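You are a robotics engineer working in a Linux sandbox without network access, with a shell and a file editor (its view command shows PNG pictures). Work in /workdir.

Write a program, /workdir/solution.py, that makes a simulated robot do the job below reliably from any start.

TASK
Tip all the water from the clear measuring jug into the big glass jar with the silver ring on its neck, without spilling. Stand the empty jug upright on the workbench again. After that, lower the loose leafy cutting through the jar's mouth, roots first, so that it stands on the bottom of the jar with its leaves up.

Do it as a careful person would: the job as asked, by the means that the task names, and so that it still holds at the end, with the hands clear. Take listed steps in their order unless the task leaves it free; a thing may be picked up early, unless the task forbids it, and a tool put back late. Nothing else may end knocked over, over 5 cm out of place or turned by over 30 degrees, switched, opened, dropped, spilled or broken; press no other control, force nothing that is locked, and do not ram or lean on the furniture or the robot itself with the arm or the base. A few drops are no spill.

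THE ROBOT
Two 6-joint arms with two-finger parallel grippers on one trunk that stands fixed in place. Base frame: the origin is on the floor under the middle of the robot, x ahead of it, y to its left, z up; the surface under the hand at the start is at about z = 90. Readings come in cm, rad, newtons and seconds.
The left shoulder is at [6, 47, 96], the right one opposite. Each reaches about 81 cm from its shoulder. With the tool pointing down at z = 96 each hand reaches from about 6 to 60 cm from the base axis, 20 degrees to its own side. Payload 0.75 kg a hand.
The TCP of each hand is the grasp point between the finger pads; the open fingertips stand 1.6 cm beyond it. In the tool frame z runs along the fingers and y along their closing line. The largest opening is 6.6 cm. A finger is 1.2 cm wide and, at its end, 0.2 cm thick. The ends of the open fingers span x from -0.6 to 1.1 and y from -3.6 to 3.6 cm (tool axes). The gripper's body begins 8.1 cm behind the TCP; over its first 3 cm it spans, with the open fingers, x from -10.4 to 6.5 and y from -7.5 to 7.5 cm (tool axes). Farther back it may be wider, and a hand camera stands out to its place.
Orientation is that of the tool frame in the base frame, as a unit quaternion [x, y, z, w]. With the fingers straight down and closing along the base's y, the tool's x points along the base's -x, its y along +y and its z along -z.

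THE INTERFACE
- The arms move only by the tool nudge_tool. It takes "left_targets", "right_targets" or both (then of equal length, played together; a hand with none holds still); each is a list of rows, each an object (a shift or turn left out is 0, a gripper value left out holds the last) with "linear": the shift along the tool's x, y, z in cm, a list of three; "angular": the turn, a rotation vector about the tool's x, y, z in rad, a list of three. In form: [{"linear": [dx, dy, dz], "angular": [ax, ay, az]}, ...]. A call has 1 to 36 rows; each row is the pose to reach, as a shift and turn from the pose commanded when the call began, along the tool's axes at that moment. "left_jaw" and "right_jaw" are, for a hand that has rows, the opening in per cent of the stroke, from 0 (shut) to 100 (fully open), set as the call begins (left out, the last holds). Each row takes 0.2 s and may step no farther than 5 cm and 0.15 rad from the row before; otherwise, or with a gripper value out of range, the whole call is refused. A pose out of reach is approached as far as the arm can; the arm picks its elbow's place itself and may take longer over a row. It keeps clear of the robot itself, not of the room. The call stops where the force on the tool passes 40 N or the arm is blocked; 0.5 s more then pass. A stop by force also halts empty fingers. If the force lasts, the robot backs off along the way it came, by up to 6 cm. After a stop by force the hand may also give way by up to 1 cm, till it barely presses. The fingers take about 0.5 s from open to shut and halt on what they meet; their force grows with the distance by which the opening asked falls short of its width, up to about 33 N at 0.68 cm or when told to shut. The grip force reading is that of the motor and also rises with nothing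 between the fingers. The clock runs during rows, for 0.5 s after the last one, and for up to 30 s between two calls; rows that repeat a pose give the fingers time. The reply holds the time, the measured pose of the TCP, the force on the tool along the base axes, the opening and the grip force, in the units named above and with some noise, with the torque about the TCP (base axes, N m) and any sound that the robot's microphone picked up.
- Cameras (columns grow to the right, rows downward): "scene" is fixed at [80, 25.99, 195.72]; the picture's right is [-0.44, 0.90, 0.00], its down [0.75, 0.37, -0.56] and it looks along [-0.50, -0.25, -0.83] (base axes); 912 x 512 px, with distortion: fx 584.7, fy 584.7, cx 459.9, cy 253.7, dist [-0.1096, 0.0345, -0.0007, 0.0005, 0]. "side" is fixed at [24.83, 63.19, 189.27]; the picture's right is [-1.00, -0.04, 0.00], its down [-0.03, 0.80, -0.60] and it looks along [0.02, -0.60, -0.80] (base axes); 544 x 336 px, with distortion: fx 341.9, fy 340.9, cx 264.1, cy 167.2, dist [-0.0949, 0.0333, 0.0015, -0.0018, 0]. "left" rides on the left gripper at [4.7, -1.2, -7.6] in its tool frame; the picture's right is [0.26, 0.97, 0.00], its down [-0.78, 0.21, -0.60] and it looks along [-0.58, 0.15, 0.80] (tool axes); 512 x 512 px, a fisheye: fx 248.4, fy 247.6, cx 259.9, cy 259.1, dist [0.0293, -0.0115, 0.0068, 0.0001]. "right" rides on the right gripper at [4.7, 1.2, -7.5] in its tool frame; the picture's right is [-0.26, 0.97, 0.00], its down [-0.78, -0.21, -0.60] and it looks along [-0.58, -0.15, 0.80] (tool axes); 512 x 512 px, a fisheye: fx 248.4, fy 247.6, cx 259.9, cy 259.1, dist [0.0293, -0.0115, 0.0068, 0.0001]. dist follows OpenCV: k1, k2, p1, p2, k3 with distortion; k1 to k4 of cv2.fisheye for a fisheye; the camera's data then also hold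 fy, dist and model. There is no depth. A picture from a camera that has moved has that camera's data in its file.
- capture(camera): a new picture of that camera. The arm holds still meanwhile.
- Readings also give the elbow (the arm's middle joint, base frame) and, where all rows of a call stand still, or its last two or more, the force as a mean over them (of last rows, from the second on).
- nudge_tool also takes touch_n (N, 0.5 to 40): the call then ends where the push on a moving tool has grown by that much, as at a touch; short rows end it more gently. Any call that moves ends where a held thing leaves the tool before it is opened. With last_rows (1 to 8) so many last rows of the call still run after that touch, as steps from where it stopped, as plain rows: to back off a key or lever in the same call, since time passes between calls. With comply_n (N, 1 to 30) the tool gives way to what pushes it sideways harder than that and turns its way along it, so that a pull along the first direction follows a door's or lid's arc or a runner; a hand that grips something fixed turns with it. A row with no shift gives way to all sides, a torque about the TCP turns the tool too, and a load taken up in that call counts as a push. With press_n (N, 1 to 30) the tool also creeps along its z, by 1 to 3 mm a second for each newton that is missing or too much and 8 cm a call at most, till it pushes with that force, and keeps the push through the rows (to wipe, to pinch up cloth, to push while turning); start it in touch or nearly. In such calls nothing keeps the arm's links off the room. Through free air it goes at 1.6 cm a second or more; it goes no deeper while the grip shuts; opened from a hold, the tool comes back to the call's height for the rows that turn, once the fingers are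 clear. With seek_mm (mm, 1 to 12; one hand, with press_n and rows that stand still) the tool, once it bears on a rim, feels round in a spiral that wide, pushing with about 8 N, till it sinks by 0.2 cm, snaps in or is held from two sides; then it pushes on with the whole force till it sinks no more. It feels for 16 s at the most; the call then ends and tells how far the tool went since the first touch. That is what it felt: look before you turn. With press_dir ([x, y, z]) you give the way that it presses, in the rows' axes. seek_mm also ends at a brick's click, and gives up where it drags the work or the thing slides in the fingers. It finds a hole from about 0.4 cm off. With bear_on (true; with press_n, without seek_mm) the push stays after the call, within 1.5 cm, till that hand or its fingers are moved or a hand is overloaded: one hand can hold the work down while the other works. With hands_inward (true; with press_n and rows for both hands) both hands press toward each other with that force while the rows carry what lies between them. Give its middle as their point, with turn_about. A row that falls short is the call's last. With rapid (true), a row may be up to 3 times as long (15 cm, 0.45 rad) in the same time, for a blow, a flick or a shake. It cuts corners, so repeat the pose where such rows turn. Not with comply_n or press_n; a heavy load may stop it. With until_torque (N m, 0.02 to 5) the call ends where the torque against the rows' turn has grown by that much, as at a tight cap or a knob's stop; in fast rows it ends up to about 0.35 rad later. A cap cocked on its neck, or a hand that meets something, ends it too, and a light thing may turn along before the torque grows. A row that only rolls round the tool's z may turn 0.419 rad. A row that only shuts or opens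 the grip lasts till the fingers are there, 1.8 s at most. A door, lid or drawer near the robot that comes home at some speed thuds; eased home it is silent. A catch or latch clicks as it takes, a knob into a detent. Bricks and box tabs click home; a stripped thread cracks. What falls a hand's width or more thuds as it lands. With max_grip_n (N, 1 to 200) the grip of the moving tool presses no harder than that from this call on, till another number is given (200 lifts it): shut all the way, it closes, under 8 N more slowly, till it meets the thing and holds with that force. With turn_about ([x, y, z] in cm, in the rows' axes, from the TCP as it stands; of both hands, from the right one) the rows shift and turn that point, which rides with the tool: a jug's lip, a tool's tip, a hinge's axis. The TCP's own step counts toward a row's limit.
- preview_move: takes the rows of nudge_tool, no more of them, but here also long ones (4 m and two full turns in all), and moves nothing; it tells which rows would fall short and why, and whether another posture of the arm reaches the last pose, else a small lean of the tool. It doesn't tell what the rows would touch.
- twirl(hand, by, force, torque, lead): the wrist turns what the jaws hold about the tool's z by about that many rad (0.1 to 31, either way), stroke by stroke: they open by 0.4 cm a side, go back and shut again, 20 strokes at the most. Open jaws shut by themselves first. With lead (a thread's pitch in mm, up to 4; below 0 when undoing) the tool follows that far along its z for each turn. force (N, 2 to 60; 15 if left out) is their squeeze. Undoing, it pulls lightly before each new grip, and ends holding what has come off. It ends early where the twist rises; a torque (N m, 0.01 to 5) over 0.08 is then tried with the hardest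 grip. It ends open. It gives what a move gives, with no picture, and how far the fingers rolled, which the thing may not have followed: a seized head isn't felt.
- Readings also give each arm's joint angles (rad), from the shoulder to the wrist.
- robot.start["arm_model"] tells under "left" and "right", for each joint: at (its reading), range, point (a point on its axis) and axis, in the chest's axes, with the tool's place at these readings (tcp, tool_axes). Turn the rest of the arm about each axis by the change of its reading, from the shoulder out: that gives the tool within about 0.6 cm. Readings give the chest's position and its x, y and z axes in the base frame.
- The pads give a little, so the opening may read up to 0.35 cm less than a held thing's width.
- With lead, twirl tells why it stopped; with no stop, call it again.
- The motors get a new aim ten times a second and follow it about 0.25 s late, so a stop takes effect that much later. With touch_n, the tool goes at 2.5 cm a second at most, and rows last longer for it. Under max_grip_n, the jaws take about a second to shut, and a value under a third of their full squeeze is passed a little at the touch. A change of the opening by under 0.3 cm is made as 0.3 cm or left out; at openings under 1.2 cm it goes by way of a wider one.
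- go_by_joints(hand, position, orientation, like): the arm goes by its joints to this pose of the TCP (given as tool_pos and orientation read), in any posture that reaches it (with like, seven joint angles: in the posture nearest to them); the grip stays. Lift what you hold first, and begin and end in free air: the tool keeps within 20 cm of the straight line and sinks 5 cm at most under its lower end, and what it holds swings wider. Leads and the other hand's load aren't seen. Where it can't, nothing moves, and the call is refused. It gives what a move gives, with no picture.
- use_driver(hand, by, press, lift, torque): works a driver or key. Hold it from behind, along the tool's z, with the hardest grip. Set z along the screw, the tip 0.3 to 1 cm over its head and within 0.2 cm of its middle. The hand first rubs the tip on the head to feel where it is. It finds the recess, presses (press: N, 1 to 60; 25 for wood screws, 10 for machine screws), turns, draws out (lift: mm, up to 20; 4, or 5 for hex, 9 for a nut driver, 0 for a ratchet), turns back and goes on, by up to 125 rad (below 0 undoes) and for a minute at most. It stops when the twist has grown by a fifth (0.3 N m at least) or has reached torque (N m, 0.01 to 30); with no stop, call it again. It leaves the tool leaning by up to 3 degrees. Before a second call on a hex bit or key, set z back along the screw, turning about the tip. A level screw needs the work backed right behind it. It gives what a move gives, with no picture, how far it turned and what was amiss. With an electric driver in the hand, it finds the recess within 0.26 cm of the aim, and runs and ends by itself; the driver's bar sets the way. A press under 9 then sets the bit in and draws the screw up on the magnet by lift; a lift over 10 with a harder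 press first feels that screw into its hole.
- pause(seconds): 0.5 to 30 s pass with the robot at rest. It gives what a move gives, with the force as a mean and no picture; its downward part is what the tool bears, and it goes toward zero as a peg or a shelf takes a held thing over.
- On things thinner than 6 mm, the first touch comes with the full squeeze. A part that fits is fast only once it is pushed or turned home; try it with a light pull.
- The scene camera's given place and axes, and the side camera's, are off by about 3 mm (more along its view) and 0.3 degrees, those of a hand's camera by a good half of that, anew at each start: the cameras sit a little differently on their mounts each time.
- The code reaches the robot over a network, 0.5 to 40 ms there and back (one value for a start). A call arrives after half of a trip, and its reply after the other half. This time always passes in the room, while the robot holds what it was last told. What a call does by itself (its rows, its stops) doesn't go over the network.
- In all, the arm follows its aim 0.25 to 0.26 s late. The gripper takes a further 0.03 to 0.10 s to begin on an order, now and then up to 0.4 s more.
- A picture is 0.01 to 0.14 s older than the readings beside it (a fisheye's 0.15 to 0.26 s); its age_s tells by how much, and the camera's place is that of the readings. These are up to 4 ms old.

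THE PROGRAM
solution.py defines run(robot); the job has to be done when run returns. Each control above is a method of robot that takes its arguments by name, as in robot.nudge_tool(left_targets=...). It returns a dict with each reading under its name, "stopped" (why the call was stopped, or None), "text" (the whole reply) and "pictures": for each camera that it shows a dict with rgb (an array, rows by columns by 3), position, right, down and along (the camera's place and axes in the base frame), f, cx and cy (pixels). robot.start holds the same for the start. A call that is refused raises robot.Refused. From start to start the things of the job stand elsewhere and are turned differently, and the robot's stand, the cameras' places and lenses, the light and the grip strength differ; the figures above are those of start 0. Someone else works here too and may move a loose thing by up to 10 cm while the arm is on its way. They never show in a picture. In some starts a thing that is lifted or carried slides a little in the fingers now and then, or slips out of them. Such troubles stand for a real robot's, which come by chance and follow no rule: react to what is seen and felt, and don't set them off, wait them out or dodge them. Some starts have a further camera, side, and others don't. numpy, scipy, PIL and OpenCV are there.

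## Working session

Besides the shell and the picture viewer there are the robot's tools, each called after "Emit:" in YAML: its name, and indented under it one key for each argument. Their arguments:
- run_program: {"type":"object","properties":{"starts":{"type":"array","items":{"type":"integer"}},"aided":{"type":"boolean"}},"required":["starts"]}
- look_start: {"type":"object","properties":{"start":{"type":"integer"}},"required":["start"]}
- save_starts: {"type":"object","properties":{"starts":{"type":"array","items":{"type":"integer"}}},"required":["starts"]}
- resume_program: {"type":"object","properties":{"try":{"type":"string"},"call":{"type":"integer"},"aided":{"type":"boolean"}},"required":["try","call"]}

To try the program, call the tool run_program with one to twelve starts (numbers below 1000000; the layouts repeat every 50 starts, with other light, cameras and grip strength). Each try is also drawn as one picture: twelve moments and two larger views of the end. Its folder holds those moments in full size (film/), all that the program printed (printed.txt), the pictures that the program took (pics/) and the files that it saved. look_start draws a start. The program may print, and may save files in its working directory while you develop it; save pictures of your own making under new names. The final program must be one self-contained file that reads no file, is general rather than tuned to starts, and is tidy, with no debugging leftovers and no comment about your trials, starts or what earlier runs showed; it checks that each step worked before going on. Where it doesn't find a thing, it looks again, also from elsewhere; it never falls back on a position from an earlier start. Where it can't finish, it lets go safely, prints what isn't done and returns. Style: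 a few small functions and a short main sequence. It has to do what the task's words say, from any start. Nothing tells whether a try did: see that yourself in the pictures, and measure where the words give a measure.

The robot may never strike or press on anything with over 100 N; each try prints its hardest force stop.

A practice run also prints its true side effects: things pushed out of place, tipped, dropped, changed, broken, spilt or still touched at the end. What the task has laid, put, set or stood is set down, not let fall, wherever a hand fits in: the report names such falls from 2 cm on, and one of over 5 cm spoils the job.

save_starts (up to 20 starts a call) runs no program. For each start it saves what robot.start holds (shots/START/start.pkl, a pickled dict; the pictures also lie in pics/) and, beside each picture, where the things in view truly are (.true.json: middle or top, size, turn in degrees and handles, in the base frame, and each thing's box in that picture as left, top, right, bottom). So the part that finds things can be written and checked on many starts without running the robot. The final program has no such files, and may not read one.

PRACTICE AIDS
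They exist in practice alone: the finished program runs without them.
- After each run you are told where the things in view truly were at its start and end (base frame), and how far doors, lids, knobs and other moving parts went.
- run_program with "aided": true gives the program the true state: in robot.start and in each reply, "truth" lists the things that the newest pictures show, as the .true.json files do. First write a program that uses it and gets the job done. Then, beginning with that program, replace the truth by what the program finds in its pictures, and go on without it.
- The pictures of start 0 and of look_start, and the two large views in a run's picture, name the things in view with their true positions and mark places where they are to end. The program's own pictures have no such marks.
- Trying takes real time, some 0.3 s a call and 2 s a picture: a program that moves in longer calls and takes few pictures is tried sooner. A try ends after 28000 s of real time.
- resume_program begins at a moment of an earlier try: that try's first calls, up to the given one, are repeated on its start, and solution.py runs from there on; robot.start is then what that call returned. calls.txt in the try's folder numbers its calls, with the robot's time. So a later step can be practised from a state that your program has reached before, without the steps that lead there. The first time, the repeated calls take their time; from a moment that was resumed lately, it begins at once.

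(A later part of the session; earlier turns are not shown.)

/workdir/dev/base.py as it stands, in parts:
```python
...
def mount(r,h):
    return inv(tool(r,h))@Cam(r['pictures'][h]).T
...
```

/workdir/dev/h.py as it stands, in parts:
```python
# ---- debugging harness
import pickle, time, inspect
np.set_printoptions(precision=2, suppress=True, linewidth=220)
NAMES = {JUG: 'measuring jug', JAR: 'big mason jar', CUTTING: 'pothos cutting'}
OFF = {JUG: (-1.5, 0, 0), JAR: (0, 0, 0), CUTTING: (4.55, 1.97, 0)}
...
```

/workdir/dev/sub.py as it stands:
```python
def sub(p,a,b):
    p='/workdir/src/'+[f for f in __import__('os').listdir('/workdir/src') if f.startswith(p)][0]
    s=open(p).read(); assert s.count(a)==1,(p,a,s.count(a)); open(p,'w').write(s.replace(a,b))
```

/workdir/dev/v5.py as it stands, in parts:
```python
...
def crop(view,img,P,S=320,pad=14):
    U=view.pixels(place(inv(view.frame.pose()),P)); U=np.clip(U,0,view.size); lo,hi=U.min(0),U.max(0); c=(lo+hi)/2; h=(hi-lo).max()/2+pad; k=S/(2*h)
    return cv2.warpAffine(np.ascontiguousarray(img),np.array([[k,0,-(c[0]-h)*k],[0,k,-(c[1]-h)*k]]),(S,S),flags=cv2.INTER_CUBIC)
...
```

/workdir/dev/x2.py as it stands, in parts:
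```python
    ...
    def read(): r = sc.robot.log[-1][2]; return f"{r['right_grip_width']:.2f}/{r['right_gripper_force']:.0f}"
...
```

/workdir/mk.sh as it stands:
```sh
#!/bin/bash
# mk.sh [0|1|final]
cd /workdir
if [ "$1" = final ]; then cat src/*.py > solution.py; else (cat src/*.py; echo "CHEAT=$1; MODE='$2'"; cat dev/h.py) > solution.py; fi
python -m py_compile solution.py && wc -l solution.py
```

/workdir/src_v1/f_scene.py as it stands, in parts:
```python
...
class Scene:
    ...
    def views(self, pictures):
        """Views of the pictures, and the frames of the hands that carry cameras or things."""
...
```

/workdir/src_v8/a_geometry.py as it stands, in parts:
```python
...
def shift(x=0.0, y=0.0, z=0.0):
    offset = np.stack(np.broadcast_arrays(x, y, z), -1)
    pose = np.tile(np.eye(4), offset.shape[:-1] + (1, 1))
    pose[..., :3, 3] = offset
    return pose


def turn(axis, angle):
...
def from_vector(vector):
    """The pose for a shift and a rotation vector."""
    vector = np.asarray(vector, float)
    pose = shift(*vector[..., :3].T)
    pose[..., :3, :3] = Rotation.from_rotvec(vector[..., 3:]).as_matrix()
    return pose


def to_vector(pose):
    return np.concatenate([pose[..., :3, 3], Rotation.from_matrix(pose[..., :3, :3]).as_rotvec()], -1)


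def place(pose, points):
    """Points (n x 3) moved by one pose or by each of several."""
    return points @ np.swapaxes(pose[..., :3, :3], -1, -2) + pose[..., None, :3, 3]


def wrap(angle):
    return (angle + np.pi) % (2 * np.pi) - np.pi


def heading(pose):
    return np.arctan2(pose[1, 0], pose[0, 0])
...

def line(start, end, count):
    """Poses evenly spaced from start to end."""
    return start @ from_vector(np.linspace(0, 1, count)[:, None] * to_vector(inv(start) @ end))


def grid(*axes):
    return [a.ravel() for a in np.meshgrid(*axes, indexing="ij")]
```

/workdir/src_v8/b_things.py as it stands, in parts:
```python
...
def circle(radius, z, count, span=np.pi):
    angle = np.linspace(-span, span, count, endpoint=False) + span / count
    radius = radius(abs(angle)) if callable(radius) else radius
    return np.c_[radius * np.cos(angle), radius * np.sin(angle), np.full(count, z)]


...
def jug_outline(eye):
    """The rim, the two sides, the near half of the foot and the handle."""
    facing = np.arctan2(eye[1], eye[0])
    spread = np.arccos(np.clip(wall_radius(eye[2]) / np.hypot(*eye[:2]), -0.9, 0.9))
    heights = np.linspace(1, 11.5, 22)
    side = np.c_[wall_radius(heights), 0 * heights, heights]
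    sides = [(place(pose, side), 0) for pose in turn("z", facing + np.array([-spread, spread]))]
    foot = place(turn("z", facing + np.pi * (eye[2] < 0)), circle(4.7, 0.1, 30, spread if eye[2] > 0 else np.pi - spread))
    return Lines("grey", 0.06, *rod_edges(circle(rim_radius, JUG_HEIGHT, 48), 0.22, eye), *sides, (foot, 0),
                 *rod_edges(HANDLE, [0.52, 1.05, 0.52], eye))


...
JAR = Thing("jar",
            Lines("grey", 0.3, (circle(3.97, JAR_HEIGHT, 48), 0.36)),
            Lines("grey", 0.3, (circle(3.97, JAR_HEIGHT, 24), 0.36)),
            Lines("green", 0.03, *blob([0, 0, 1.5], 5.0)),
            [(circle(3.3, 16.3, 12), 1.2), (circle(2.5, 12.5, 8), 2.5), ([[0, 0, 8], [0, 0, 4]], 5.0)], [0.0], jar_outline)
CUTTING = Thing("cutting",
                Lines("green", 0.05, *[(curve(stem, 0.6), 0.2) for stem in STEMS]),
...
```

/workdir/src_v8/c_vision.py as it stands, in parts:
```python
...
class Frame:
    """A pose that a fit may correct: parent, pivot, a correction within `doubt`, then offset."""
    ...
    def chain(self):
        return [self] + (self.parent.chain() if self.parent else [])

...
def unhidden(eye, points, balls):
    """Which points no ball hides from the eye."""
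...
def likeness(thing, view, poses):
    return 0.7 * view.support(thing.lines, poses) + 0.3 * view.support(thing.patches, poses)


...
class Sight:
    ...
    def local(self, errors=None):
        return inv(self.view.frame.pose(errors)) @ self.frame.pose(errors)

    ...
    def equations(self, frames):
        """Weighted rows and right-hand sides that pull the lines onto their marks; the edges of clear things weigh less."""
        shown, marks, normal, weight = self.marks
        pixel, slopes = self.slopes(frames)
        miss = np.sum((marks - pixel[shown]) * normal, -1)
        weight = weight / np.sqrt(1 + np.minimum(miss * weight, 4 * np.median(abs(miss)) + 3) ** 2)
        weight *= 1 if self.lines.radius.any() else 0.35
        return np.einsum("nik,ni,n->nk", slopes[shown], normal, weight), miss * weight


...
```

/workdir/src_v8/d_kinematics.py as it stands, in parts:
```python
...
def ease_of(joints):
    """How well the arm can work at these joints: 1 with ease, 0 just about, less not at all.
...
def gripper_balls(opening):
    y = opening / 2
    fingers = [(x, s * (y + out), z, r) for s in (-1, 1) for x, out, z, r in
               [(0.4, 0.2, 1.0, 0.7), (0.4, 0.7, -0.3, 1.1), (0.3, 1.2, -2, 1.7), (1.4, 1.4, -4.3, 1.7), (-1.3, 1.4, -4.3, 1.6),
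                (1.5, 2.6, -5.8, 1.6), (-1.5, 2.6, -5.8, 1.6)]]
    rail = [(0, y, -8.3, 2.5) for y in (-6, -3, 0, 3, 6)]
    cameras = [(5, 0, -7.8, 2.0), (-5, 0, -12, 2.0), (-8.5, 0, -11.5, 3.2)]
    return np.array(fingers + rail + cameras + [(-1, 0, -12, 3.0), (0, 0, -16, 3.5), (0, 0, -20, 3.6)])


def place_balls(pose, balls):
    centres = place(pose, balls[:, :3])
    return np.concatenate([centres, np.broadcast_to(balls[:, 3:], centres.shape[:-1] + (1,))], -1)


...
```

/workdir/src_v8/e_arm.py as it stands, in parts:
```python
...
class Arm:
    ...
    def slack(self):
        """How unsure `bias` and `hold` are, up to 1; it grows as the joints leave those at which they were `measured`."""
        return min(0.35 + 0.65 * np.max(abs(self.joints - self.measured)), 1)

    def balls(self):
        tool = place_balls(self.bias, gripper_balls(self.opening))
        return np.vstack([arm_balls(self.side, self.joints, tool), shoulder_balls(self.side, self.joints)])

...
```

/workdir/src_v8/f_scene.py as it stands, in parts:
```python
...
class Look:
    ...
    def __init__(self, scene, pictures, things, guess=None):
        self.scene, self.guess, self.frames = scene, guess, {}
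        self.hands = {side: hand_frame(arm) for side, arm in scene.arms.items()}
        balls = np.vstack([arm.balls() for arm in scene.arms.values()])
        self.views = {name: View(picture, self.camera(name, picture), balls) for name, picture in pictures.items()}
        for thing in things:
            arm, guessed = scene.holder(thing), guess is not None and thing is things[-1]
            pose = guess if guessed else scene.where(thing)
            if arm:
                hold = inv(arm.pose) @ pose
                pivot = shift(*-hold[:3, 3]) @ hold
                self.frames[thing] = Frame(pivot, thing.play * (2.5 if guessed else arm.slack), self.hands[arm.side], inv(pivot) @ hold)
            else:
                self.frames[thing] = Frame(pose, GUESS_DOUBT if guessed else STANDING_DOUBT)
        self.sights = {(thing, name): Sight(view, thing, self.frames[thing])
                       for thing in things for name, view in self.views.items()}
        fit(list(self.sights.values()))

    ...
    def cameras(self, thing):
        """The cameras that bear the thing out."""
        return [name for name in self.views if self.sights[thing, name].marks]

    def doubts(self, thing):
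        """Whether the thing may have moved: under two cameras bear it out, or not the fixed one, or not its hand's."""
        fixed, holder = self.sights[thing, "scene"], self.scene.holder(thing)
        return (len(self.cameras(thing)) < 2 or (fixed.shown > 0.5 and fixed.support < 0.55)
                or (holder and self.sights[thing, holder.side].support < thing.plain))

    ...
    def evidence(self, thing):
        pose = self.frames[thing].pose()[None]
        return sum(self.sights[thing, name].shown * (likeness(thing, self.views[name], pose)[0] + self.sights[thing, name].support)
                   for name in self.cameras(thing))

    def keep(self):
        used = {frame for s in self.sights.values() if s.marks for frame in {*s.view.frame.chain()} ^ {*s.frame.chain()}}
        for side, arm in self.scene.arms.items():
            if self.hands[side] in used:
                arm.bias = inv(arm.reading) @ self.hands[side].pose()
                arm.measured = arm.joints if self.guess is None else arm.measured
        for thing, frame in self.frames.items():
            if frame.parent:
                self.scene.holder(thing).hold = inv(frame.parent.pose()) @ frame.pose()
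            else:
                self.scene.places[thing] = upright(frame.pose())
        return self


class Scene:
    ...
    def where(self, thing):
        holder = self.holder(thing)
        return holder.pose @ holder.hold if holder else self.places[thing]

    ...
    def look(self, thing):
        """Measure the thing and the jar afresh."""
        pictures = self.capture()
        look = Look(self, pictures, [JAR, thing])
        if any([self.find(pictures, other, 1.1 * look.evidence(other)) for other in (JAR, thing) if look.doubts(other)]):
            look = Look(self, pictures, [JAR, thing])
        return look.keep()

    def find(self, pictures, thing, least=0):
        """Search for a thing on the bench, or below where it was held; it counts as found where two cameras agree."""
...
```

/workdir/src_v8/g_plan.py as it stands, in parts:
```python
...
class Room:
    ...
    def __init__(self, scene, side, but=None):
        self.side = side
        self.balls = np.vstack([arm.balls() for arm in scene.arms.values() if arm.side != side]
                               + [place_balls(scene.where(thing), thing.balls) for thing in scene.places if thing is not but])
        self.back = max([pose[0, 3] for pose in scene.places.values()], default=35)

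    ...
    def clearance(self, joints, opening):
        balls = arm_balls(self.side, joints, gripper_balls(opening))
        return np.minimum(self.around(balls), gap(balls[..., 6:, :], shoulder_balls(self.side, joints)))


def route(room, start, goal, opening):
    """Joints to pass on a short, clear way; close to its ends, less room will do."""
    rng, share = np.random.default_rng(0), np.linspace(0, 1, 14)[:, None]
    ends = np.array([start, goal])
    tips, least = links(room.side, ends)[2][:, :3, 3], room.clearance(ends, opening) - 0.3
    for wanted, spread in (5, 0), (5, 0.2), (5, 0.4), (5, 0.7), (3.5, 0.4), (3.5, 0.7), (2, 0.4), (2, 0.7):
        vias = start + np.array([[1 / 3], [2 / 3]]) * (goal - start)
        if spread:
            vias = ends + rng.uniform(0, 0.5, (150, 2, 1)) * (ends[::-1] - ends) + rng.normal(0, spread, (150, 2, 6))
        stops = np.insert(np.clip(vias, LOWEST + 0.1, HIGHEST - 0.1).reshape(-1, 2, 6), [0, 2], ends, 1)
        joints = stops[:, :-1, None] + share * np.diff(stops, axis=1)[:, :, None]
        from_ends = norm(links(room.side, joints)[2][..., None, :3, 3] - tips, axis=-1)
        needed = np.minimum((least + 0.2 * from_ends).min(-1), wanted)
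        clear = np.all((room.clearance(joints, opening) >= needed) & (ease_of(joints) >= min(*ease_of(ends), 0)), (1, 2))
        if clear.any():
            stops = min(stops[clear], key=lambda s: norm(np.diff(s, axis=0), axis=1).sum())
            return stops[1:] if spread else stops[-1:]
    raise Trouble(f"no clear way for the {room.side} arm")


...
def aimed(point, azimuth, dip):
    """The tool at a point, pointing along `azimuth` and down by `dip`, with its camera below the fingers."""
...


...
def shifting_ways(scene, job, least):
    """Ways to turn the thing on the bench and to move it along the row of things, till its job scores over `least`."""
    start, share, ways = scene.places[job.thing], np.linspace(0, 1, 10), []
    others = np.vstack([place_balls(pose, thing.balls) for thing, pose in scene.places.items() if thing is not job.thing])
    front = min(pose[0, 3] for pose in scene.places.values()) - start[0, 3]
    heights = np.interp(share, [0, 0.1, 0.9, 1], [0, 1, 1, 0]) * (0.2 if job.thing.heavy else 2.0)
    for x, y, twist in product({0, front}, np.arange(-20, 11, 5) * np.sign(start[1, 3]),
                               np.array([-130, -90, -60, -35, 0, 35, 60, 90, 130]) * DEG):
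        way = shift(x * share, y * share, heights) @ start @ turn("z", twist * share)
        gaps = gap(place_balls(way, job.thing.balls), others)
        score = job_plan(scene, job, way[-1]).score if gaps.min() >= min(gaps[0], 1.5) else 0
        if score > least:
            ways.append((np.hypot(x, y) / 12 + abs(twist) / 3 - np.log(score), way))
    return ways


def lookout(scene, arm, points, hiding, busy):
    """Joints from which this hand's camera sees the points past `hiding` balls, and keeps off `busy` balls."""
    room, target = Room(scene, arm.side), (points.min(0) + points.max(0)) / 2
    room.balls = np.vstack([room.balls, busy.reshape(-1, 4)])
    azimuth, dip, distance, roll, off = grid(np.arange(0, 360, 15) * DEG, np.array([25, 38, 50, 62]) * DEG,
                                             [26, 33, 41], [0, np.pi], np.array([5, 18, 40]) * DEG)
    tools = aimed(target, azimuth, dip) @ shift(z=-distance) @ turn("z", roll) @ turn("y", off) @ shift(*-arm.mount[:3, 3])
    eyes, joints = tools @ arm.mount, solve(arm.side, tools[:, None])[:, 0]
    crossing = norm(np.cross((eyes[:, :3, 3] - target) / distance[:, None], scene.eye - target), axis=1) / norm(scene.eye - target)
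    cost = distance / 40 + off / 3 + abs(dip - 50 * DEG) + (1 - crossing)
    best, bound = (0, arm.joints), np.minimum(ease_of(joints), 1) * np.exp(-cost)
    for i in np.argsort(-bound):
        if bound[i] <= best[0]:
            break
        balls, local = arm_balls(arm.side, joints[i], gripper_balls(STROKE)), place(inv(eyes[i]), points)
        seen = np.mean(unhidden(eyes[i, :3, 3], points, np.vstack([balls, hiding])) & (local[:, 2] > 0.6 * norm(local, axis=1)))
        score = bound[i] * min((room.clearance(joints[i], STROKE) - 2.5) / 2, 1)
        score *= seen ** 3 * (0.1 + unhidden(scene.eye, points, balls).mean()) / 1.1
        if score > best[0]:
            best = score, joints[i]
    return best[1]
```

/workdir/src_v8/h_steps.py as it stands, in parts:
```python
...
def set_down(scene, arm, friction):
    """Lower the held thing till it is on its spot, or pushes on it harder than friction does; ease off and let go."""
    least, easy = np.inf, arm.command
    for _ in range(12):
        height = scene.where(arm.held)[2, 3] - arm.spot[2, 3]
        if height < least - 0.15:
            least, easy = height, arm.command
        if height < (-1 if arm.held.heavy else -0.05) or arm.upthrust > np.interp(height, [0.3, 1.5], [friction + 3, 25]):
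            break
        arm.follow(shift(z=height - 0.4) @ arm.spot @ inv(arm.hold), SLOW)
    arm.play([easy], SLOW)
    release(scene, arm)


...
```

```bash
cd /workdir; cp -r src src_v9; grep -ln "wrap(\|[^_a-z]line(" dev/*.py | tr '\n' ' '; cat dev/sub.py; python - <<'E'
import sys; sys.path.insert(0,'dev')
from sub import sub
sub('a','''def wrap(angle):
    return (angle + np.pi) % (2 * np.pi) - np.pi


''','')
sub('a','''def line(start, end, count):
    """Poses evenly spaced from start to end."""
    return start @ from_vector(np.linspace(0, 1, count)[:, None] * to_vector(inv(start) @ end))


''','')
sub('b','''    foot = place(turn("z", facing + np.pi * (eye[2] < 0)), circle(4.7, 0.1, 30, spread if eye[2] > 0 else np.pi - spread))
''','''    middle, span = (facing, spread) if eye[2] > 0 else (facing + np.pi, np.pi - spread)
    foot = place(turn("z", middle), circle(4.7, 0.1, 30, span))
''')
sub('b','''([[0, 0, 8], [0, 0, 4]], 5.0)], [0.0], jar_outline)''','''([[0, 0, 8], [0, 0, 4]], 5.0)],
            [0.0], jar_outline)''')
sub('c','''        """Weighted rows and right-hand sides that pull the lines onto their marks; the edges of clear things weigh less."""''','''        """Weighted equations that pull the lines onto their marks; the edges of clear things weigh less."""''')
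sub('d','''               [(0.4, 0.2, 1.0, 0.7), (0.4, 0.7, -0.3, 1.1), (0.3, 1.2, -2, 1.7), (1.4, 1.4, -4.3, 1.7), (-1.3, 1.4, -4.3, 1.6),
                (1.5, 2.6, -5.8, 1.6), (-1.5, 2.6, -5.8, 1.6)]]''','''               [(0.4, 0.2, 1.0, 0.7), (0.4, 0.7, -0.3, 1.1), (0.3, 1.2, -2, 1.7), (1.4, 1.4, -4.3, 1.7),
                (-1.3, 1.4, -4.3, 1.6), (1.5, 2.6, -5.8, 1.6), (-1.5, 2.6, -5.8, 1.6)]]''')
sub('e','''        """How unsure `bias` and `hold` are, up to 1; it grows as the joints leave those at which they were `measured`."""''','''        """How unsure `bias` and `hold` are, up to 1; it grows as the joints leave the `measured` ones."""''')
sub('f','''                self.frames[thing] = Frame(pivot, thing.play * (2.5 if guessed else arm.slack), self.hands[arm.side], inv(pivot) @ hold)
''','''                doubt = thing.play * (2.5 if guessed else arm.slack)
                self.frames[thing] = Frame(pivot, doubt, self.hands[arm.side], inv(pivot) @ hold)
''')
sub('f','''        pose = self.frames[thing].pose()[None]
        return sum(self.sights[thing, name].shown * (likeness(thing, self.views[name], pose)[0] + self.sights[thing, name].support)
                   for name in self.cameras(thing))
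''','''        pose, sights = self.frames[thing].pose()[None], [self.sights[thing, name] for name in self.cameras(thing)]
        return sum(sight.shown * (likeness(thing, sight.view, pose)[0] + sight.support) for sight in sights)
''')
sub('f','''        used = {frame for s in self.sights.values() if s.marks for frame in {*s.view.frame.chain()} ^ {*s.frame.chain()}}
''','''        """Take the fit as the new belief."""
        used = {frame for sight in self.sights.values() if sight.marks
                for frame in {*sight.view.frame.chain()} ^ {*sight.frame.chain()}}
''')
sub('f','''        if any([self.find(pictures, other, 1.1 * look.evidence(other)) for other in (JAR, thing) if look.doubts(other)]):
''','''        doubted = [other for other in (JAR, thing) if look.doubts(other)]
        if any([self.find(pictures, other, 1.1 * look.evidence(other)) for other in doubted]):
''')
sub('g','''        self.balls = np.vstack([arm.balls() for arm in scene.arms.values() if arm.side != side]
                               + [place_balls(scene.where(thing), thing.balls) for thing in scene.places if thing is not but])
''','''        things = [place_balls(scene.where(thing), thing.balls) for thing in scene.places if thing is not but]
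        self.balls = np.vstack([arm.balls() for arm in scene.arms.values() if arm.side != side] + things)
''')
sub('g','''        clear = np.all((room.clearance(joints, opening) >= needed) & (ease_of(joints) >= min(*ease_of(ends), 0)), (1, 2))
''','''        reached = ease_of(joints) >= min(*ease_of(ends), 0)
        clear = np.all(reached & (room.clearance(joints, opening) >= needed), (1, 2))
''')
sub('g','''    others = np.vstack([place_balls(pose, thing.balls) for thing, pose in scene.places.items() if thing is not job.thing])
''','''    others = np.vstack([place_balls(pose, thing.balls)
                        for thing, pose in scene.places.items() if thing is not job.thing])
''')
sub('g','''    tools = aimed(target, azimuth, dip) @ shift(z=-distance) @ turn("z", roll) @ turn("y", off) @ shift(*-arm.mount[:3, 3])
''','''    tools = (aimed(target, azimuth, dip) @ shift(z=-distance) @ turn("z", roll) @ turn("y", off)
             @ shift(*-arm.mount[:3, 3]))
''')
sub('g','''    crossing = norm(np.cross((eyes[:, :3, 3] - target) / distance[:, None], scene.eye - target), axis=1) / norm(scene.eye - target)
''','''    fixed = (scene.eye - target) / norm(scene.eye - target)
    crossing = norm(np.cross(eyes[:, :3, 3] - target, fixed), axis=1) / distance
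''')
sub('g','''        seen = np.mean(unhidden(eyes[i, :3, 3], points, np.vstack([balls, hiding])) & (local[:, 2] > 0.6 * norm(local, axis=1)))
''','''        ahead = local[:, 2] > 0.6 * norm(local, axis=1)
        seen = np.mean(ahead & unhidden(eyes[i, :3, 3], points, np.vstack([balls, hiding])))
''')
sub('h','''        if height < (-1 if arm.held.heavy else -0.05) or arm.upthrust > np.interp(height, [0.3, 1.5], [friction + 3, 25]):
''','''        felt = arm.upthrust > np.interp(height, [0.3, 1.5], [friction + 3, 25])
        if felt or height < (-1 if arm.held.heavy else -0.05):
''')
s=open('dev/h.py').read()
s=s.replace("import pickle, time, inspect\n","import pickle, time, inspect\ndef wrap(a): return (a + np.pi) % (2 * np.pi) - np.pi\n")
open('dev/h.py','w').write(s)
E
awk 'length>120 {print FILENAME": "FNR": "length}' src/*.py; ./mk.sh final
```

```text
dev/base.py dev/dbg.py dev/e4.py dev/f2.py dev/h.py dev/lip.py dev/m5.py dev/p2.py dev/t3.py dev/v1.py def sub(p,a,b):
    p='/workdir/src/'+[f for f in __import__('os').listdir('/workdir/src') if f.startswith(p)][0]
    s=open(p).read(); assert s.count(a)==1,(p,a,s.count(a)); open(p,'w').write(s.replace(a,b))
1217 solution.py
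```

Emit:
run_program:
  starts: [100,101,103,104,106,107,109,110]

```text
start 100: the program ran to its end; ended at 521 s after 329 calls; force stops 0; side effects: none; picture: runs/036_start100/film.png
truly, at the start (base frame, cm): measuring jug middle [28.3, 35.7, 97.2], turned 92.0 degrees; big mason jar middle [38.8, 9.8, 98.7], turned 108.0 degrees; workbench top top [58.5, -18.0, 90.0], turned -90.0 degrees; pothos cutting middle [30.7, -32.5, 103.9], turned 47.0 degrees; mason jar top [38.8, 9.8, 90.4], turned 108.0 degrees; bottle opener middle [35.5, 60.4, 90.6], turned -146.0 degrees; 4 mm heat-shrink tube middle [50.8, 57.6, 90.7], turned -90.0 degrees; 4 mm heat-shrink tube middle [51.0, 57.4, 90.4], turned -90.0 degrees; key ring middle [38.7, 62.5, 90.3], turned to -0.5 degrees (shut -5.0, open 150.0); 4 mm heat-shrink tube middle [51.0, 58.1, 90.7], turned -90.0 degrees; 4 mm heat-shrink tube middle [51.1, 58.5, 90.7], turned -90.0 degrees; 4 mm heat-shrink tube middle [51.0, 58.9, 90.7], turned -90.0 degrees; 4 mm heat-shrink tube middle [51.1, 59.3, 90.7], turned -90.0 degrees; 9 mm heat-shrink tube middle [56.2, 57.9, 90.6], turned -90.0 degrees; 9 mm heat-shrink tube middle [56.1, 58.9, 90.6], turned -90.0 degrees; 9 mm heat-shrink tube middle [56.1, 59.9, 90.6], turned -90.0 degrees
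truly, at the end (base frame, cm): measuring jug middle [27.7, 34.5, 97.2], turned 130.0 degrees; big mason jar middle [38.8, 9.8, 98.7], turned 108.0 degrees; workbench top top [58.5, -18.0, 90.0], turned -90.0 degrees; pothos cutting middle [39.8, 5.1, 104.3], turned 78.0 degrees; mason jar top [38.8, 9.8, 90.4], turned 108.0 degrees; jar ring middle [38.8, 9.8, 106.6], turned 108.0 degrees; pliers middle [51.4, -44.1, 90.8], turned -90.0 degrees; second drone motor middle [51.7, -26.2, 91.9], turned to -0.0 degrees (shut 0.0, open 360.0)
truly, parts that move: key ring turns from -5 (shut) to 150 (open) degrees: -0.5 at the start, -0.5 to -0.5 on the way, -0.5 at the end; second drone motor turns from 0 (shut) to 360 (open) degrees: -0 at the start, -0 to -0 on the way, -0 at the end; case clip turns from 0 (shut) to 90 (open) degrees: -0 at the start, -0 to -0 on the way, -0 at the end; kitchen scale tare button slides from 0 (shut) to 2 (open) mm: -0 at the start, -0 to -0 on the way, -0 at the end; second drone motor turns from 0 (shut) to 360 (open) degrees: -0 at the start, -0 to -0 on the way, -0 at the end; second drone motor turns from 0 (shut) to 360 (open) degrees: -0 at the start, -0 to -0 on the way, -0 at the end; second drone motor turns from 0 (shut) to 360 (open) degrees: -0 at the start, -0 to -0 on the way, -0 at the end

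start 101: the program ran to its end; ended at 414 s after 293 calls; force stops 0; side effects: none; picture: runs/036_start101/film.png
truly, at the start (base frame, cm): measuring jug middle [47.0, 29.2, 97.2], turned -170.0 degrees; big mason jar middle [48.1, -4.6, 98.7], turned 85.0 degrees; workbench top top [68.5, -28.0, 90.0], turned -90.0 degrees; pothos cutting middle [43.4, -24.0, 103.9], turned -78.0 degrees; mason jar top [48.1, -4.6, 90.4], turned 85.0 degrees; bottle opener middle [45.5, 50.4, 90.6], turned -146.0 degrees; case clip middle [57.8, 52.1, 91.3], turned to -0.0 degrees (shut 0.0, open 90.0); 4 mm heat-shrink tube middle [60.8, 47.6, 90.7], turned -90.0 degrees; 4 mm heat-shrink tube middle [60.8, 50.5, 90.7], turned -90.0 degrees; 4 mm heat-shrink tube middle [60.7, 50.9, 90.7], turned -90.0 degrees; 4 mm heat-shrink tube middle [61.0, 48.1, 90.7], turned -90.0 degrees; 4 mm heat-shrink tube middle [60.9, 50.1, 90.7], turned -89.0 degrees; 4 mm heat-shrink tube middle [61.1, 48.5, 90.7], turned -90.0 degrees; 4 mm heat-shrink tube middle [61.0, 48.9, 90.7], turned -90.0 degrees; 4 mm heat-shrink tube middle [61.0, 49.7, 90.7], turned -90.0 degrees; 4 mm heat-shrink tube middle [61.1, 49.3, 90.7], turned -90.0 degrees
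truly, at the end (base frame, cm): measuring jug middle [45.3, 11.4, 97.2], turned 164.0 degrees; big mason jar middle [48.1, -4.6, 98.7], turned 85.0 degrees; workbench top top [68.5, -28.0, 90.0], turned -90.0 degrees; pothos cutting middle [46.3, 0.4, 104.3], turned -96.0 degrees; bottle opener middle [45.5, 50.4, 90.6], turned -146.0 degrees
truly, parts that move: case clip turns from 0 (shut) to 90 (open) degrees: -0 at the start, -0 to -0 on the way, -0 at the end; second drone motor turns from 0 (shut) to 360 (open) degrees: -0 at the start, -0 to -0 on the way, -0 at the end; key ring turns from -5 (shut) to 150 (open) degrees: -0.5 at the start, -0.5 to -0.5 on the way, -0.5 at the end; kitchen scale tare button slides from 0 (shut) to 2 (open) mm: -0 at the start, -0 to -0 on the way, -0 at the end; second drone motor turns from 0 (shut) to 360 (open) degrees: -0 at the start, -0 to -0 on the way, -0 at the end; second drone motor turns from 0 (shut) to 360 (open) degrees: -0 at the start, -0 to -0 on the way, -0 at the end; second drone motor turns from 0 (shut) to 360 (open) degrees: -0 at the start, -0 to -0 on the way, -0 at the end; second drone motor turns from 0 (shut) to 360 (open) degrees: -0 at the start, -0 to -0 on the way, -0 at the end

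start 103: the program ran to its end; ended at 367 s after 254 calls; force stops 0; side effects: none; picture: runs/036_start103/film.png
truly, at the start (base frame, cm): measuring jug middle [30.6, 19.7, 97.2], turned -82.0 degrees; big mason jar middle [40.7, -2.7, 98.7], turned -111.0 degrees; workbench top top [58.5, -23.0, 90.0], turned -90.0 degrees; pothos cutting middle [33.5, -18.7, 103.9], turned -19.0 degrees; mason jar top [40.7, -2.7, 90.4], turned -111.0 degrees; bottle opener middle [35.5, 55.4, 90.6], turned -146.0 degrees; key ring middle [38.7, 57.5, 90.3], turned to -0.5 degrees (shut -5.0, open 150.0); case clip middle [47.8, 57.1, 91.3], turned to -0.0 degrees (shut 0.0, open 90.0); pliers middle [51.4, -49.1, 90.8], turned -90.0 degrees; second drone motor middle [51.7, -31.2, 91.9], turned to -0.0 degrees (shut 0.0, open 360.0); 9 mm heat-shrink tube middle [56.2, 52.9, 90.6], turned -90.0 degrees; 9 mm heat-shrink tube middle [56.1, 53.9, 90.6], turned -90.0 degrees; 9 mm heat-shrink tube middle [56.1, 54.9, 90.6], turned -90.0 degrees; 9 mm heat-shrink tube middle [56.2, 55.9, 90.6], turned -90.0 degrees; 9 mm heat-shrink tube middle [56.2, 56.9, 90.6], turned -90.0 degrees; 9 mm heat-shrink tube middle [56.2, 57.9, 90.6], turned -90.0 degrees
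truly, at the end (base frame, cm): measuring jug middle [31.1, 19.7, 97.2], turned -83.0 degrees; big mason jar middle [40.7, -2.7, 98.7], turned -111.0 degrees; workbench top top [58.5, -23.0, 90.0], turned -90.0 degrees; pothos cutting middle [36.0, -0.7, 104.3], turned -51.0 degrees; mason jar top [40.7, -2.7, 90.4], turned -111.0 degrees; bottle opener middle [35.5, 55.4, 90.6], turned -146.0 degrees; key ring middle [38.7, 57.5, 90.3], turned to -0.5 degrees (shut -5.0, open 150.0); jar ring middle [40.7, -2.7, 106.6], turned -111.0 degrees; second drone motor middle [51.7, -31.2, 91.9], turned to -0.0 degrees (shut 0.0, open 360.0)
truly, parts that move: key ring turns from -5 (shut) to 150 (open) degrees: -0.5 at the start, -0.5 to -0.5 on the way, -0.5 at the end; case clip turns from 0 (shut) to 90 (open) degrees: -0 at the start, -0 to -0 on the way, -0 at the end; second drone motor turns from 0 (shut) to 360 (open) degrees: -0 at the start, -0 to -0 on the way, -0 at the end; kitchen scale tare button slides from 0 (shut) to 2 (open) mm: -0 at the start, -0 to -0 on the way, -0 at the end; second drone motor turns from 0 (shut) to 360 (open) degrees: -0 at the start, -0 to -0 on the way, -0 at the end; second drone motor turns from 0 (shut) to 360 (open) degrees: -0 at the start, -0 to -0 on the way, -0 at the end; second drone motor turns from 0 (shut) to 360 (open) degrees: -0 at the start, -0 to -0 on the way, -0 at the end; second drone motor turns from 0 (shut) to 360 (open) degrees: -0 at the start, -0 to -0 on the way, -0 at the end

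start 104: the program ran to its end; ended at 344 s after 239 calls; force stops 0; side effects: none; picture: runs/036_start104/film.png
truly, at the start (base frame, cm): measuring jug middle [46.6, 26.8, 97.2], turned -92.0 degrees; big mason jar middle [40.5, -2.7, 98.7], turned 100.0 degrees; workbench top top [68.5, -28.0, 90.0], turned -90.0 degrees; pothos cutting middle [41.1, -38.7, 103.9], turned 164.0 degrees; mason jar top [40.5, -2.7, 90.4], turned 100.0 degrees; bottle opener middle [45.5, 50.4, 90.6], turned -146.0 degrees; case clip middle [57.8, 52.1, 91.3], turned to -0.0 degrees (shut 0.0, open 90.0); pliers middle [61.4, -54.1, 90.8], turned -90.0 degrees; second drone motor middle [61.7, -36.2, 91.9], turned to -0.0 degrees (shut 0.0, open 360.0); 9 mm heat-shrink tube middle [66.1, 48.9, 90.6], turned -90.0 degrees; 9 mm heat-shrink tube middle [66.1, 49.9, 90.6], turned -90.0 degrees; 9 mm heat-shrink tube middle [66.2, 47.9, 90.6], turned -90.0 degrees; 9 mm heat-shrink tube middle [66.2, 50.9, 90.6], turned -90.0 degrees; 9 mm heat-shrink tube middle [66.2, 51.9, 90.6], turned -90.0 degrees; 9 mm heat-shrink tube middle [66.2, 52.9, 90.6], turned -90.0 degrees; 9 mm heat-shrink tube middle [66.1, 54.6, 90.6], turned -90.0 degrees
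truly, at the end (base frame, cm): measuring jug middle [47.0, 26.7, 97.2], turned -90.0 degrees; big mason jar middle [40.5, -2.7, 98.7], turned 100.0 degrees; workbench top top [68.5, -28.0, 90.0], turned -90.0 degrees; pothos cutting middle [44.0, 0.9, 104.3], turned -158.0 degrees; mason jar top [40.5, -2.7, 90.4], turned 100.0 degrees; bottle opener middle [45.5, 50.4, 90.6], turned -146.0 degrees; jar ring middle [40.5, -2.7, 106.6], turned 100.0 degrees
truly, parts that move: case clip turns from 0 (shut) to 90 (open) degrees: -0 at the start, -0 to -0 on the way, -0 at the end; second drone motor turns from 0 (shut) to 360 (open) degrees: -0 at the start, -0 to -0 on the way, -0 at the end; kitchen scale tare button slides from 0 (shut) to 2 (open) mm: -0 at the start, -0 to -0 on the way, -0 at the end; key ring turns from -5 (shut) to 150 (open) degrees: -0.5 at the start, -0.5 to -0.5 on the way, -0.5 at the end; second drone motor turns from 0 (shut) to 360 (open) degrees: -0 at the start, -0 to -0 on the way, -0 at the end; second drone motor turns from 0 (shut) to 360 (open) degrees: -0 at the start, -0 to -0 on the way, -0 at the end

start 106: the program ran to its end; ended at 364 s after 251 calls; force stops 0; side effects: none; picture: runs/036_start106/film.png
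truly, at the start (base frame, cm): measuring jug middle [44.2, 21.7, 97.2], turned -69.0 degrees; big mason jar middle [36.7, -2.8, 98.7], turned 142.0 degrees; workbench top top [63.5, -23.0, 90.0], turned -90.0 degrees; pothos cutting middle [42.9, -19.8, 103.9], turned 170.0 degrees; mason jar top [36.7, -2.8, 90.4], turned 142.0 degrees; bottle opener middle [40.5, 55.4, 90.6], turned -146.0 degrees; case clip middle [52.8, 57.1, 91.3], turned to -0.0 degrees (shut 0.0, open 90.0); pliers middle [56.4, -49.1, 90.8], turned -90.0 degrees; second drone motor middle [56.7, -31.2, 91.9], turned to -0.0 degrees (shut 0.0, open 360.0); 9 mm heat-shrink tube middle [61.2, 52.9, 90.6], turned -90.0 degrees; 9 mm heat-shrink tube middle [61.1, 53.9, 90.6], turned -90.0 degrees; 9 mm heat-shrink tube middle [61.1, 54.9, 90.6], turned -90.0 degrees; 9 mm heat-shrink tube middle [61.2, 55.9, 90.6], turned -90.0 degrees; 9 mm heat-shrink tube middle [61.2, 56.9, 90.6], turned -90.0 degrees; 9 mm heat-shrink tube middle [61.2, 57.9, 90.6], turned -90.0 degrees; 9 mm heat-shrink tube middle [61.1, 59.6, 90.6], turned -90.0 degrees
truly, at the end (base frame, cm): measuring jug middle [44.4, 21.9, 97.2], turned -65.0 degrees; big mason jar middle [36.7, -2.8, 98.7], turned 142.0 degrees; workbench top top [63.5, -23.0, 90.0], turned -90.0 degrees; pothos cutting middle [40.4, 0.9, 104.3], turned -154.0 degrees; mason jar top [36.7, -2.8, 90.4], turned 142.0 degrees; jar ring middle [36.7, -2.8, 106.6], turned 142.0 degrees
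truly, parts that move: case clip turns from 0 (shut) to 90 (open) degrees: -0 at the start, -0 to -0 on the way, -0 at the end; second drone motor turns from 0 (shut) to 360 (open) degrees: -0 at the start, -0 to -0 on the way, -0 at the end; key ring turns from -5 (shut) to 150 (open) degrees: -0.5 at the start, -0.5 to -0.5 on the way, -0.5 at the end; kitchen scale tare button slides from 0 (shut) to 2 (open) mm: -0 at the start, -0 to -0 on the way, -0 at the end; second drone motor turns from 0 (shut) to 360 (open) degrees: -0 at the start, -0 to -0 on the way, -0 at the end; second drone motor turns from 0 (shut) to 360 (open) degrees: -0 at the start, -0 to -0 on the way, -0 at the end

start 107: the program ran to its end; ended at 343 s after 238 calls; force stops 0; side effects: none; picture: runs/036_start107/film.png
truly, at the start (base frame, cm): measuring jug middle [33.7, 24.4, 97.2], turned -178.0 degrees; big mason jar middle [43.3, 2.6, 98.7], turned 167.0 degrees; workbench top top [58.5, -23.0, 90.0], turned -90.0 degrees; pothos cutting middle [34.2, -35.6, 103.9], turned 67.0 degrees; mason jar top [43.3, 2.6, 90.4], turned 167.0 degrees; bottle opener middle [35.5, 55.4, 90.6], turned -146.0 degrees; key ring middle [38.7, 57.5, 90.3], turned to -0.5 degrees (shut -5.0, open 150.0); case clip middle [47.8, 57.1, 91.3], turned to -0.0 degrees (shut 0.0, open 90.0); pliers middle [51.4, -49.1, 90.8], turned -90.0 degrees; second drone motor middle [51.7, -31.2, 91.9], turned to -0.0 degrees (shut 0.0, open 360.0); 9 mm heat-shrink tube middle [56.2, 52.9, 90.6], turned -90.0 degrees; 9 mm heat-shrink tube middle [56.1, 53.9, 90.6], turned -90.0 degrees; 9 mm heat-shrink tube middle [56.1, 54.9, 90.6], turned -90.0 degrees; 9 mm heat-shrink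 tube middle [56.2, 55.9, 90.6], turned -90.0 degrees; 9 mm heat-shrink tube middle [56.2, 56.9, 90.6], turned -90.0 degrees; 9 mm heat-shrink tube middle [56.2, 57.9, 90.6], turned -90.0 degrees
truly, at the end (base frame, cm): measuring jug middle [33.3, 24.5, 97.2], turned 180.0 degrees; big mason jar middle [43.3, 2.6, 98.7], turned 167.0 degrees; workbench top top [58.5, -23.0, 90.0], turned -90.0 degrees; pothos cutting middle [47.8, 1.2, 104.3], turned 138.0 degrees; mason jar top [43.3, 2.6, 90.4], turned 167.0 degrees; bottle opener middle [35.5, 55.4, 90.6], turned -146.0 degrees; second drone motor middle [51.7, -31.2, 91.9], turned to -0.0 degrees (shut 0.0, open 360.0); jar ring middle [43.3, 2.6, 106.6], turned 167.0 degrees; pliers middle [51.4, -49.1, 90.8], turned -90.0 degrees
truly, parts that move: key ring turns from -5 (shut) to 150 (open) degrees: -0.5 at the start, -0.5 to -0.5 on the way, -0.5 at the end; case clip turns from 0 (shut) to 90 (open) degrees: -0 at the start, -0 to -0 on the way, -0 at the end; second drone motor turns from 0 (shut) to 360 (open) degrees: -0 at the start, -0 to -0 on the way, -0 at the end; kitchen scale tare button slides from 0 (shut) to 2 (open) mm: -0 at the start, -0 to -0 on the way, -0 at the end; second drone motor turns from 0 (shut) to 360 (open) degrees: -0 at the start, -0 to -0 on the way, -0 at the end; second drone motor turns from 0 (shut) to 360 (open) degrees: -0 at the start, -0 to -0 on the way, -0 at the end; second drone motor turns from 0 (shut) to 360 (open) degrees: -0 at the start, -0 to -0 on the way, -0 at the end; second drone motor turns from 0 (shut) to 360 (open) degrees: -0 at the start, -0 to -0 on the way, -0 at the end

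start 109: the program ran to its end; ended at 470 s after 290 calls; force stops 0; side effects: none; picture: runs/036_start109/film.png
truly, at the start (base frame, cm): measuring jug middle [37.1, 33.8, 97.2], turned -5.0 degrees; big mason jar middle [42.6, 18.0, 98.7], turned -31.0 degrees; workbench top top [58.5, -13.0, 90.0], turned -90.0 degrees; pothos cutting middle [31.6, -17.2, 103.9], turned -80.0 degrees; mason jar top [42.6, 18.0, 90.4], turned -31.0 degrees; bottle opener middle [35.5, 65.4, 90.6], turned -146.0 degrees; jar ring middle [42.6, 18.0, 106.6], turned -31.0 degrees; key ring middle [38.7, 67.5, 90.3], turned to -0.5 degrees (shut -5.0, open 150.0); pliers middle [51.4, -39.1, 90.8], turned -90.0 degrees; kitchen scale tare button middle [53.9, 36.5, 91.9], slid to -0.0 (shut 0.0, open 0.2); sponge middle [58.0, -48.5, 91.6]; 9 mm heat-shrink tube middle [53.5, 31.7, 90.4], turned -85.0 degrees; 9 mm heat-shrink tube middle [54.7, 30.0, 90.4], turned -93.0 degrees; 9 mm heat-shrink tube middle [56.2, 62.9, 90.6], turned -90.0 degrees; 9 mm heat-shrink tube middle [56.1, 63.9, 90.6], turned -90.0 degrees; 9 mm heat-shrink tube middle [56.1, 64.9, 90.6], turned -90.0 degrees
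truly, at the end (base frame, cm): measuring jug middle [36.9, 33.2, 97.2], turned -5.0 degrees; big mason jar middle [42.6, 18.0, 98.7], turned -31.0 degrees; workbench top top [58.5, -13.0, 90.0], turned -90.0 degrees; pothos cutting middle [37.7, 18.0, 104.3], turned -24.0 degrees; mason jar top [42.6, 18.0, 90.4], turned -31.0 degrees; jar ring middle [42.6, 18.0, 106.6], turned -31.0 degrees; pliers middle [51.4, -39.1, 90.8], turned -90.0 degrees; kitchen scale tare button middle [53.9, 36.5, 91.9], slid to -0.0 (shut 0.0, open 0.2)
truly, parts that move: key ring turns from -5 (shut) to 150 (open) degrees: -0.5 at the start, -0.5 to -0.5 on the way, -0.5 at the end; kitchen scale tare button slides from 0 (shut) to 2 (open) mm: -0 at the start, -0 to -0 on the way, -0 at the end; second drone motor turns from 0 (shut) to 360 (open) degrees: -0 at the start, -0 to -0 on the way, -0 at the end; battery tin latch turns from 0 (shut) to 100 (open) degrees: -0 at the start, -0 to -0 on the way, -0 at the end; second drone motor turns from 0 (shut) to 360 (open) degrees: -0 at the start, -0 to -0 on the way, -0 at the end; second drone motor turns from 0 (shut) to 360 (open) degrees: -0 at the start, -0 to -0 on the way, -0 at the end; second drone motor turns from 0 (shut) to 360 (open) degrees: -0 at the start, -0 to -0 on the way, -0 at the end; second drone motor turns from 0 (shut) to 360 (open) degrees: -0 at the start, -0 to -0 on the way, -0 at the end

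start 110: the program ran to its end; ended at 375 s after 250 calls; force stops 0; side effects: none; picture: runs/036_start110/film.png
truly, at the start (base frame, cm): measuring jug middle [47.8, 29.0, 97.2], turned -128.0 degrees; big mason jar middle [39.8, 5.3, 98.7], turned 172.0 degrees; workbench top top [68.5, -18.0, 90.0], turned -90.0 degrees; pothos cutting middle [39.6, -33.4, 103.9], turned 103.0 degrees; mason jar top [39.8, 5.3, 90.4], turned 172.0 degrees; bottle opener middle [45.5, 60.4, 90.6], turned -146.0 degrees; case clip middle [57.8, 62.1, 91.3], turned to -0.0 degrees (shut 0.0, open 90.0); pliers middle [61.4, -44.1, 90.8], turned -90.0 degrees; jar ring middle [39.8, 5.3, 106.6], turned 172.0 degrees; kitchen scale tare button middle [63.9, 31.5, 91.9], slid to -0.0 (shut 0.0, open 0.2); second drone motor middle [61.7, -26.2, 91.9], turned to -0.0 degrees (shut 0.0, open 360.0)
truly, at the end (base frame, cm): measuring jug middle [48.7, 29.2, 97.2], turned -127.0 degrees; big mason jar middle [39.8, 5.3, 98.7], turned 172.0 degrees; workbench top top [68.5, -18.0, 90.0], turned -90.0 degrees; pothos cutting middle [44.7, 7.1, 104.3], turned 172.0 degrees; mason jar top [39.8, 5.3, 90.4], turned 172.0 degrees; jar ring middle [39.8, 5.3, 106.6], turned 172.0 degrees
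truly, parts that move: case clip turns from 0 (shut) to 90 (open) degrees: -0 at the start, -0 to -0 on the way, -0 at the end; kitchen scale tare button slides from 0 (shut) to 2 (open) mm: -0 at the start, -0 to -0 on the way, -0 at the end; second drone motor turns from 0 (shut) to 360 (open) degrees: -0 at the start, -0 to -0 on the way, -0 at the end; second drone motor turns from 0 (shut) to 360 (open) degrees: -0 at the start, -0 to -0 on the way, -0 at the end; second drone motor turns from 0 (shut) to 360 (open) degrees: -0 at the start, -0 to -0 on the way, -0 at the end
```

```bash
cd /workdir; cat > dev/endpour.py <<'E'
"""Sheet of the lookout camera before the pour and at the last tilt, and of the scene camera at the end."""
import sys,glob,re,numpy as np
from PIL import Image,ImageDraw
rows=[]
for d in sorted(glob.glob(f'runs/{sys.argv[1]}_start*'))[int(sys.argv[2]):int(sys.argv[3])]:
    calls=[l.split() for l in open(d+'/calls.txt') if l[0].isdigit()]
    caps=[i for i,c in enumerate(calls) if c[3]=='capture']
    k=[i for i in range(1,len(calls)) if calls[i][3]=='pause' and calls[i-1][3]=='capture' and float(calls[i][1])-float(calls[i-1][1])>2.9][-1]
    n=caps.index(k-1)
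    pics=sorted(glob.glob(d+'/pics/*.png'),key=lambda f:int(f.split('/')[-1].split('_')[0]))
    pics=[p for p in pics if not p.split('/')[-1].startswith('000')]
    ims=[Image.open(pics[i]).convert('RGB') for i in (n-3,n,n-4,n-1)]
    row=Image.new('RGB',(4*380,380))
    for j,im in enumerate(ims): row.paste(im.crop((66,66,446,446)),(380*j,0))
    ImageDraw.Draw(row).text((4,4),d[5:],fill='yellow'); rows.append(np.array(row))
Image.fromarray(np.vstack(rows)).save('pics/a.png')
E
python dev/endpour.py 036 0 3; ls runs/036_start100/pics | head -8
```

```text
000_left.json
000_left.png
000_right.json
000_right.png
000_scene.json
000_scene.png
000_side.json
000_side.png
```

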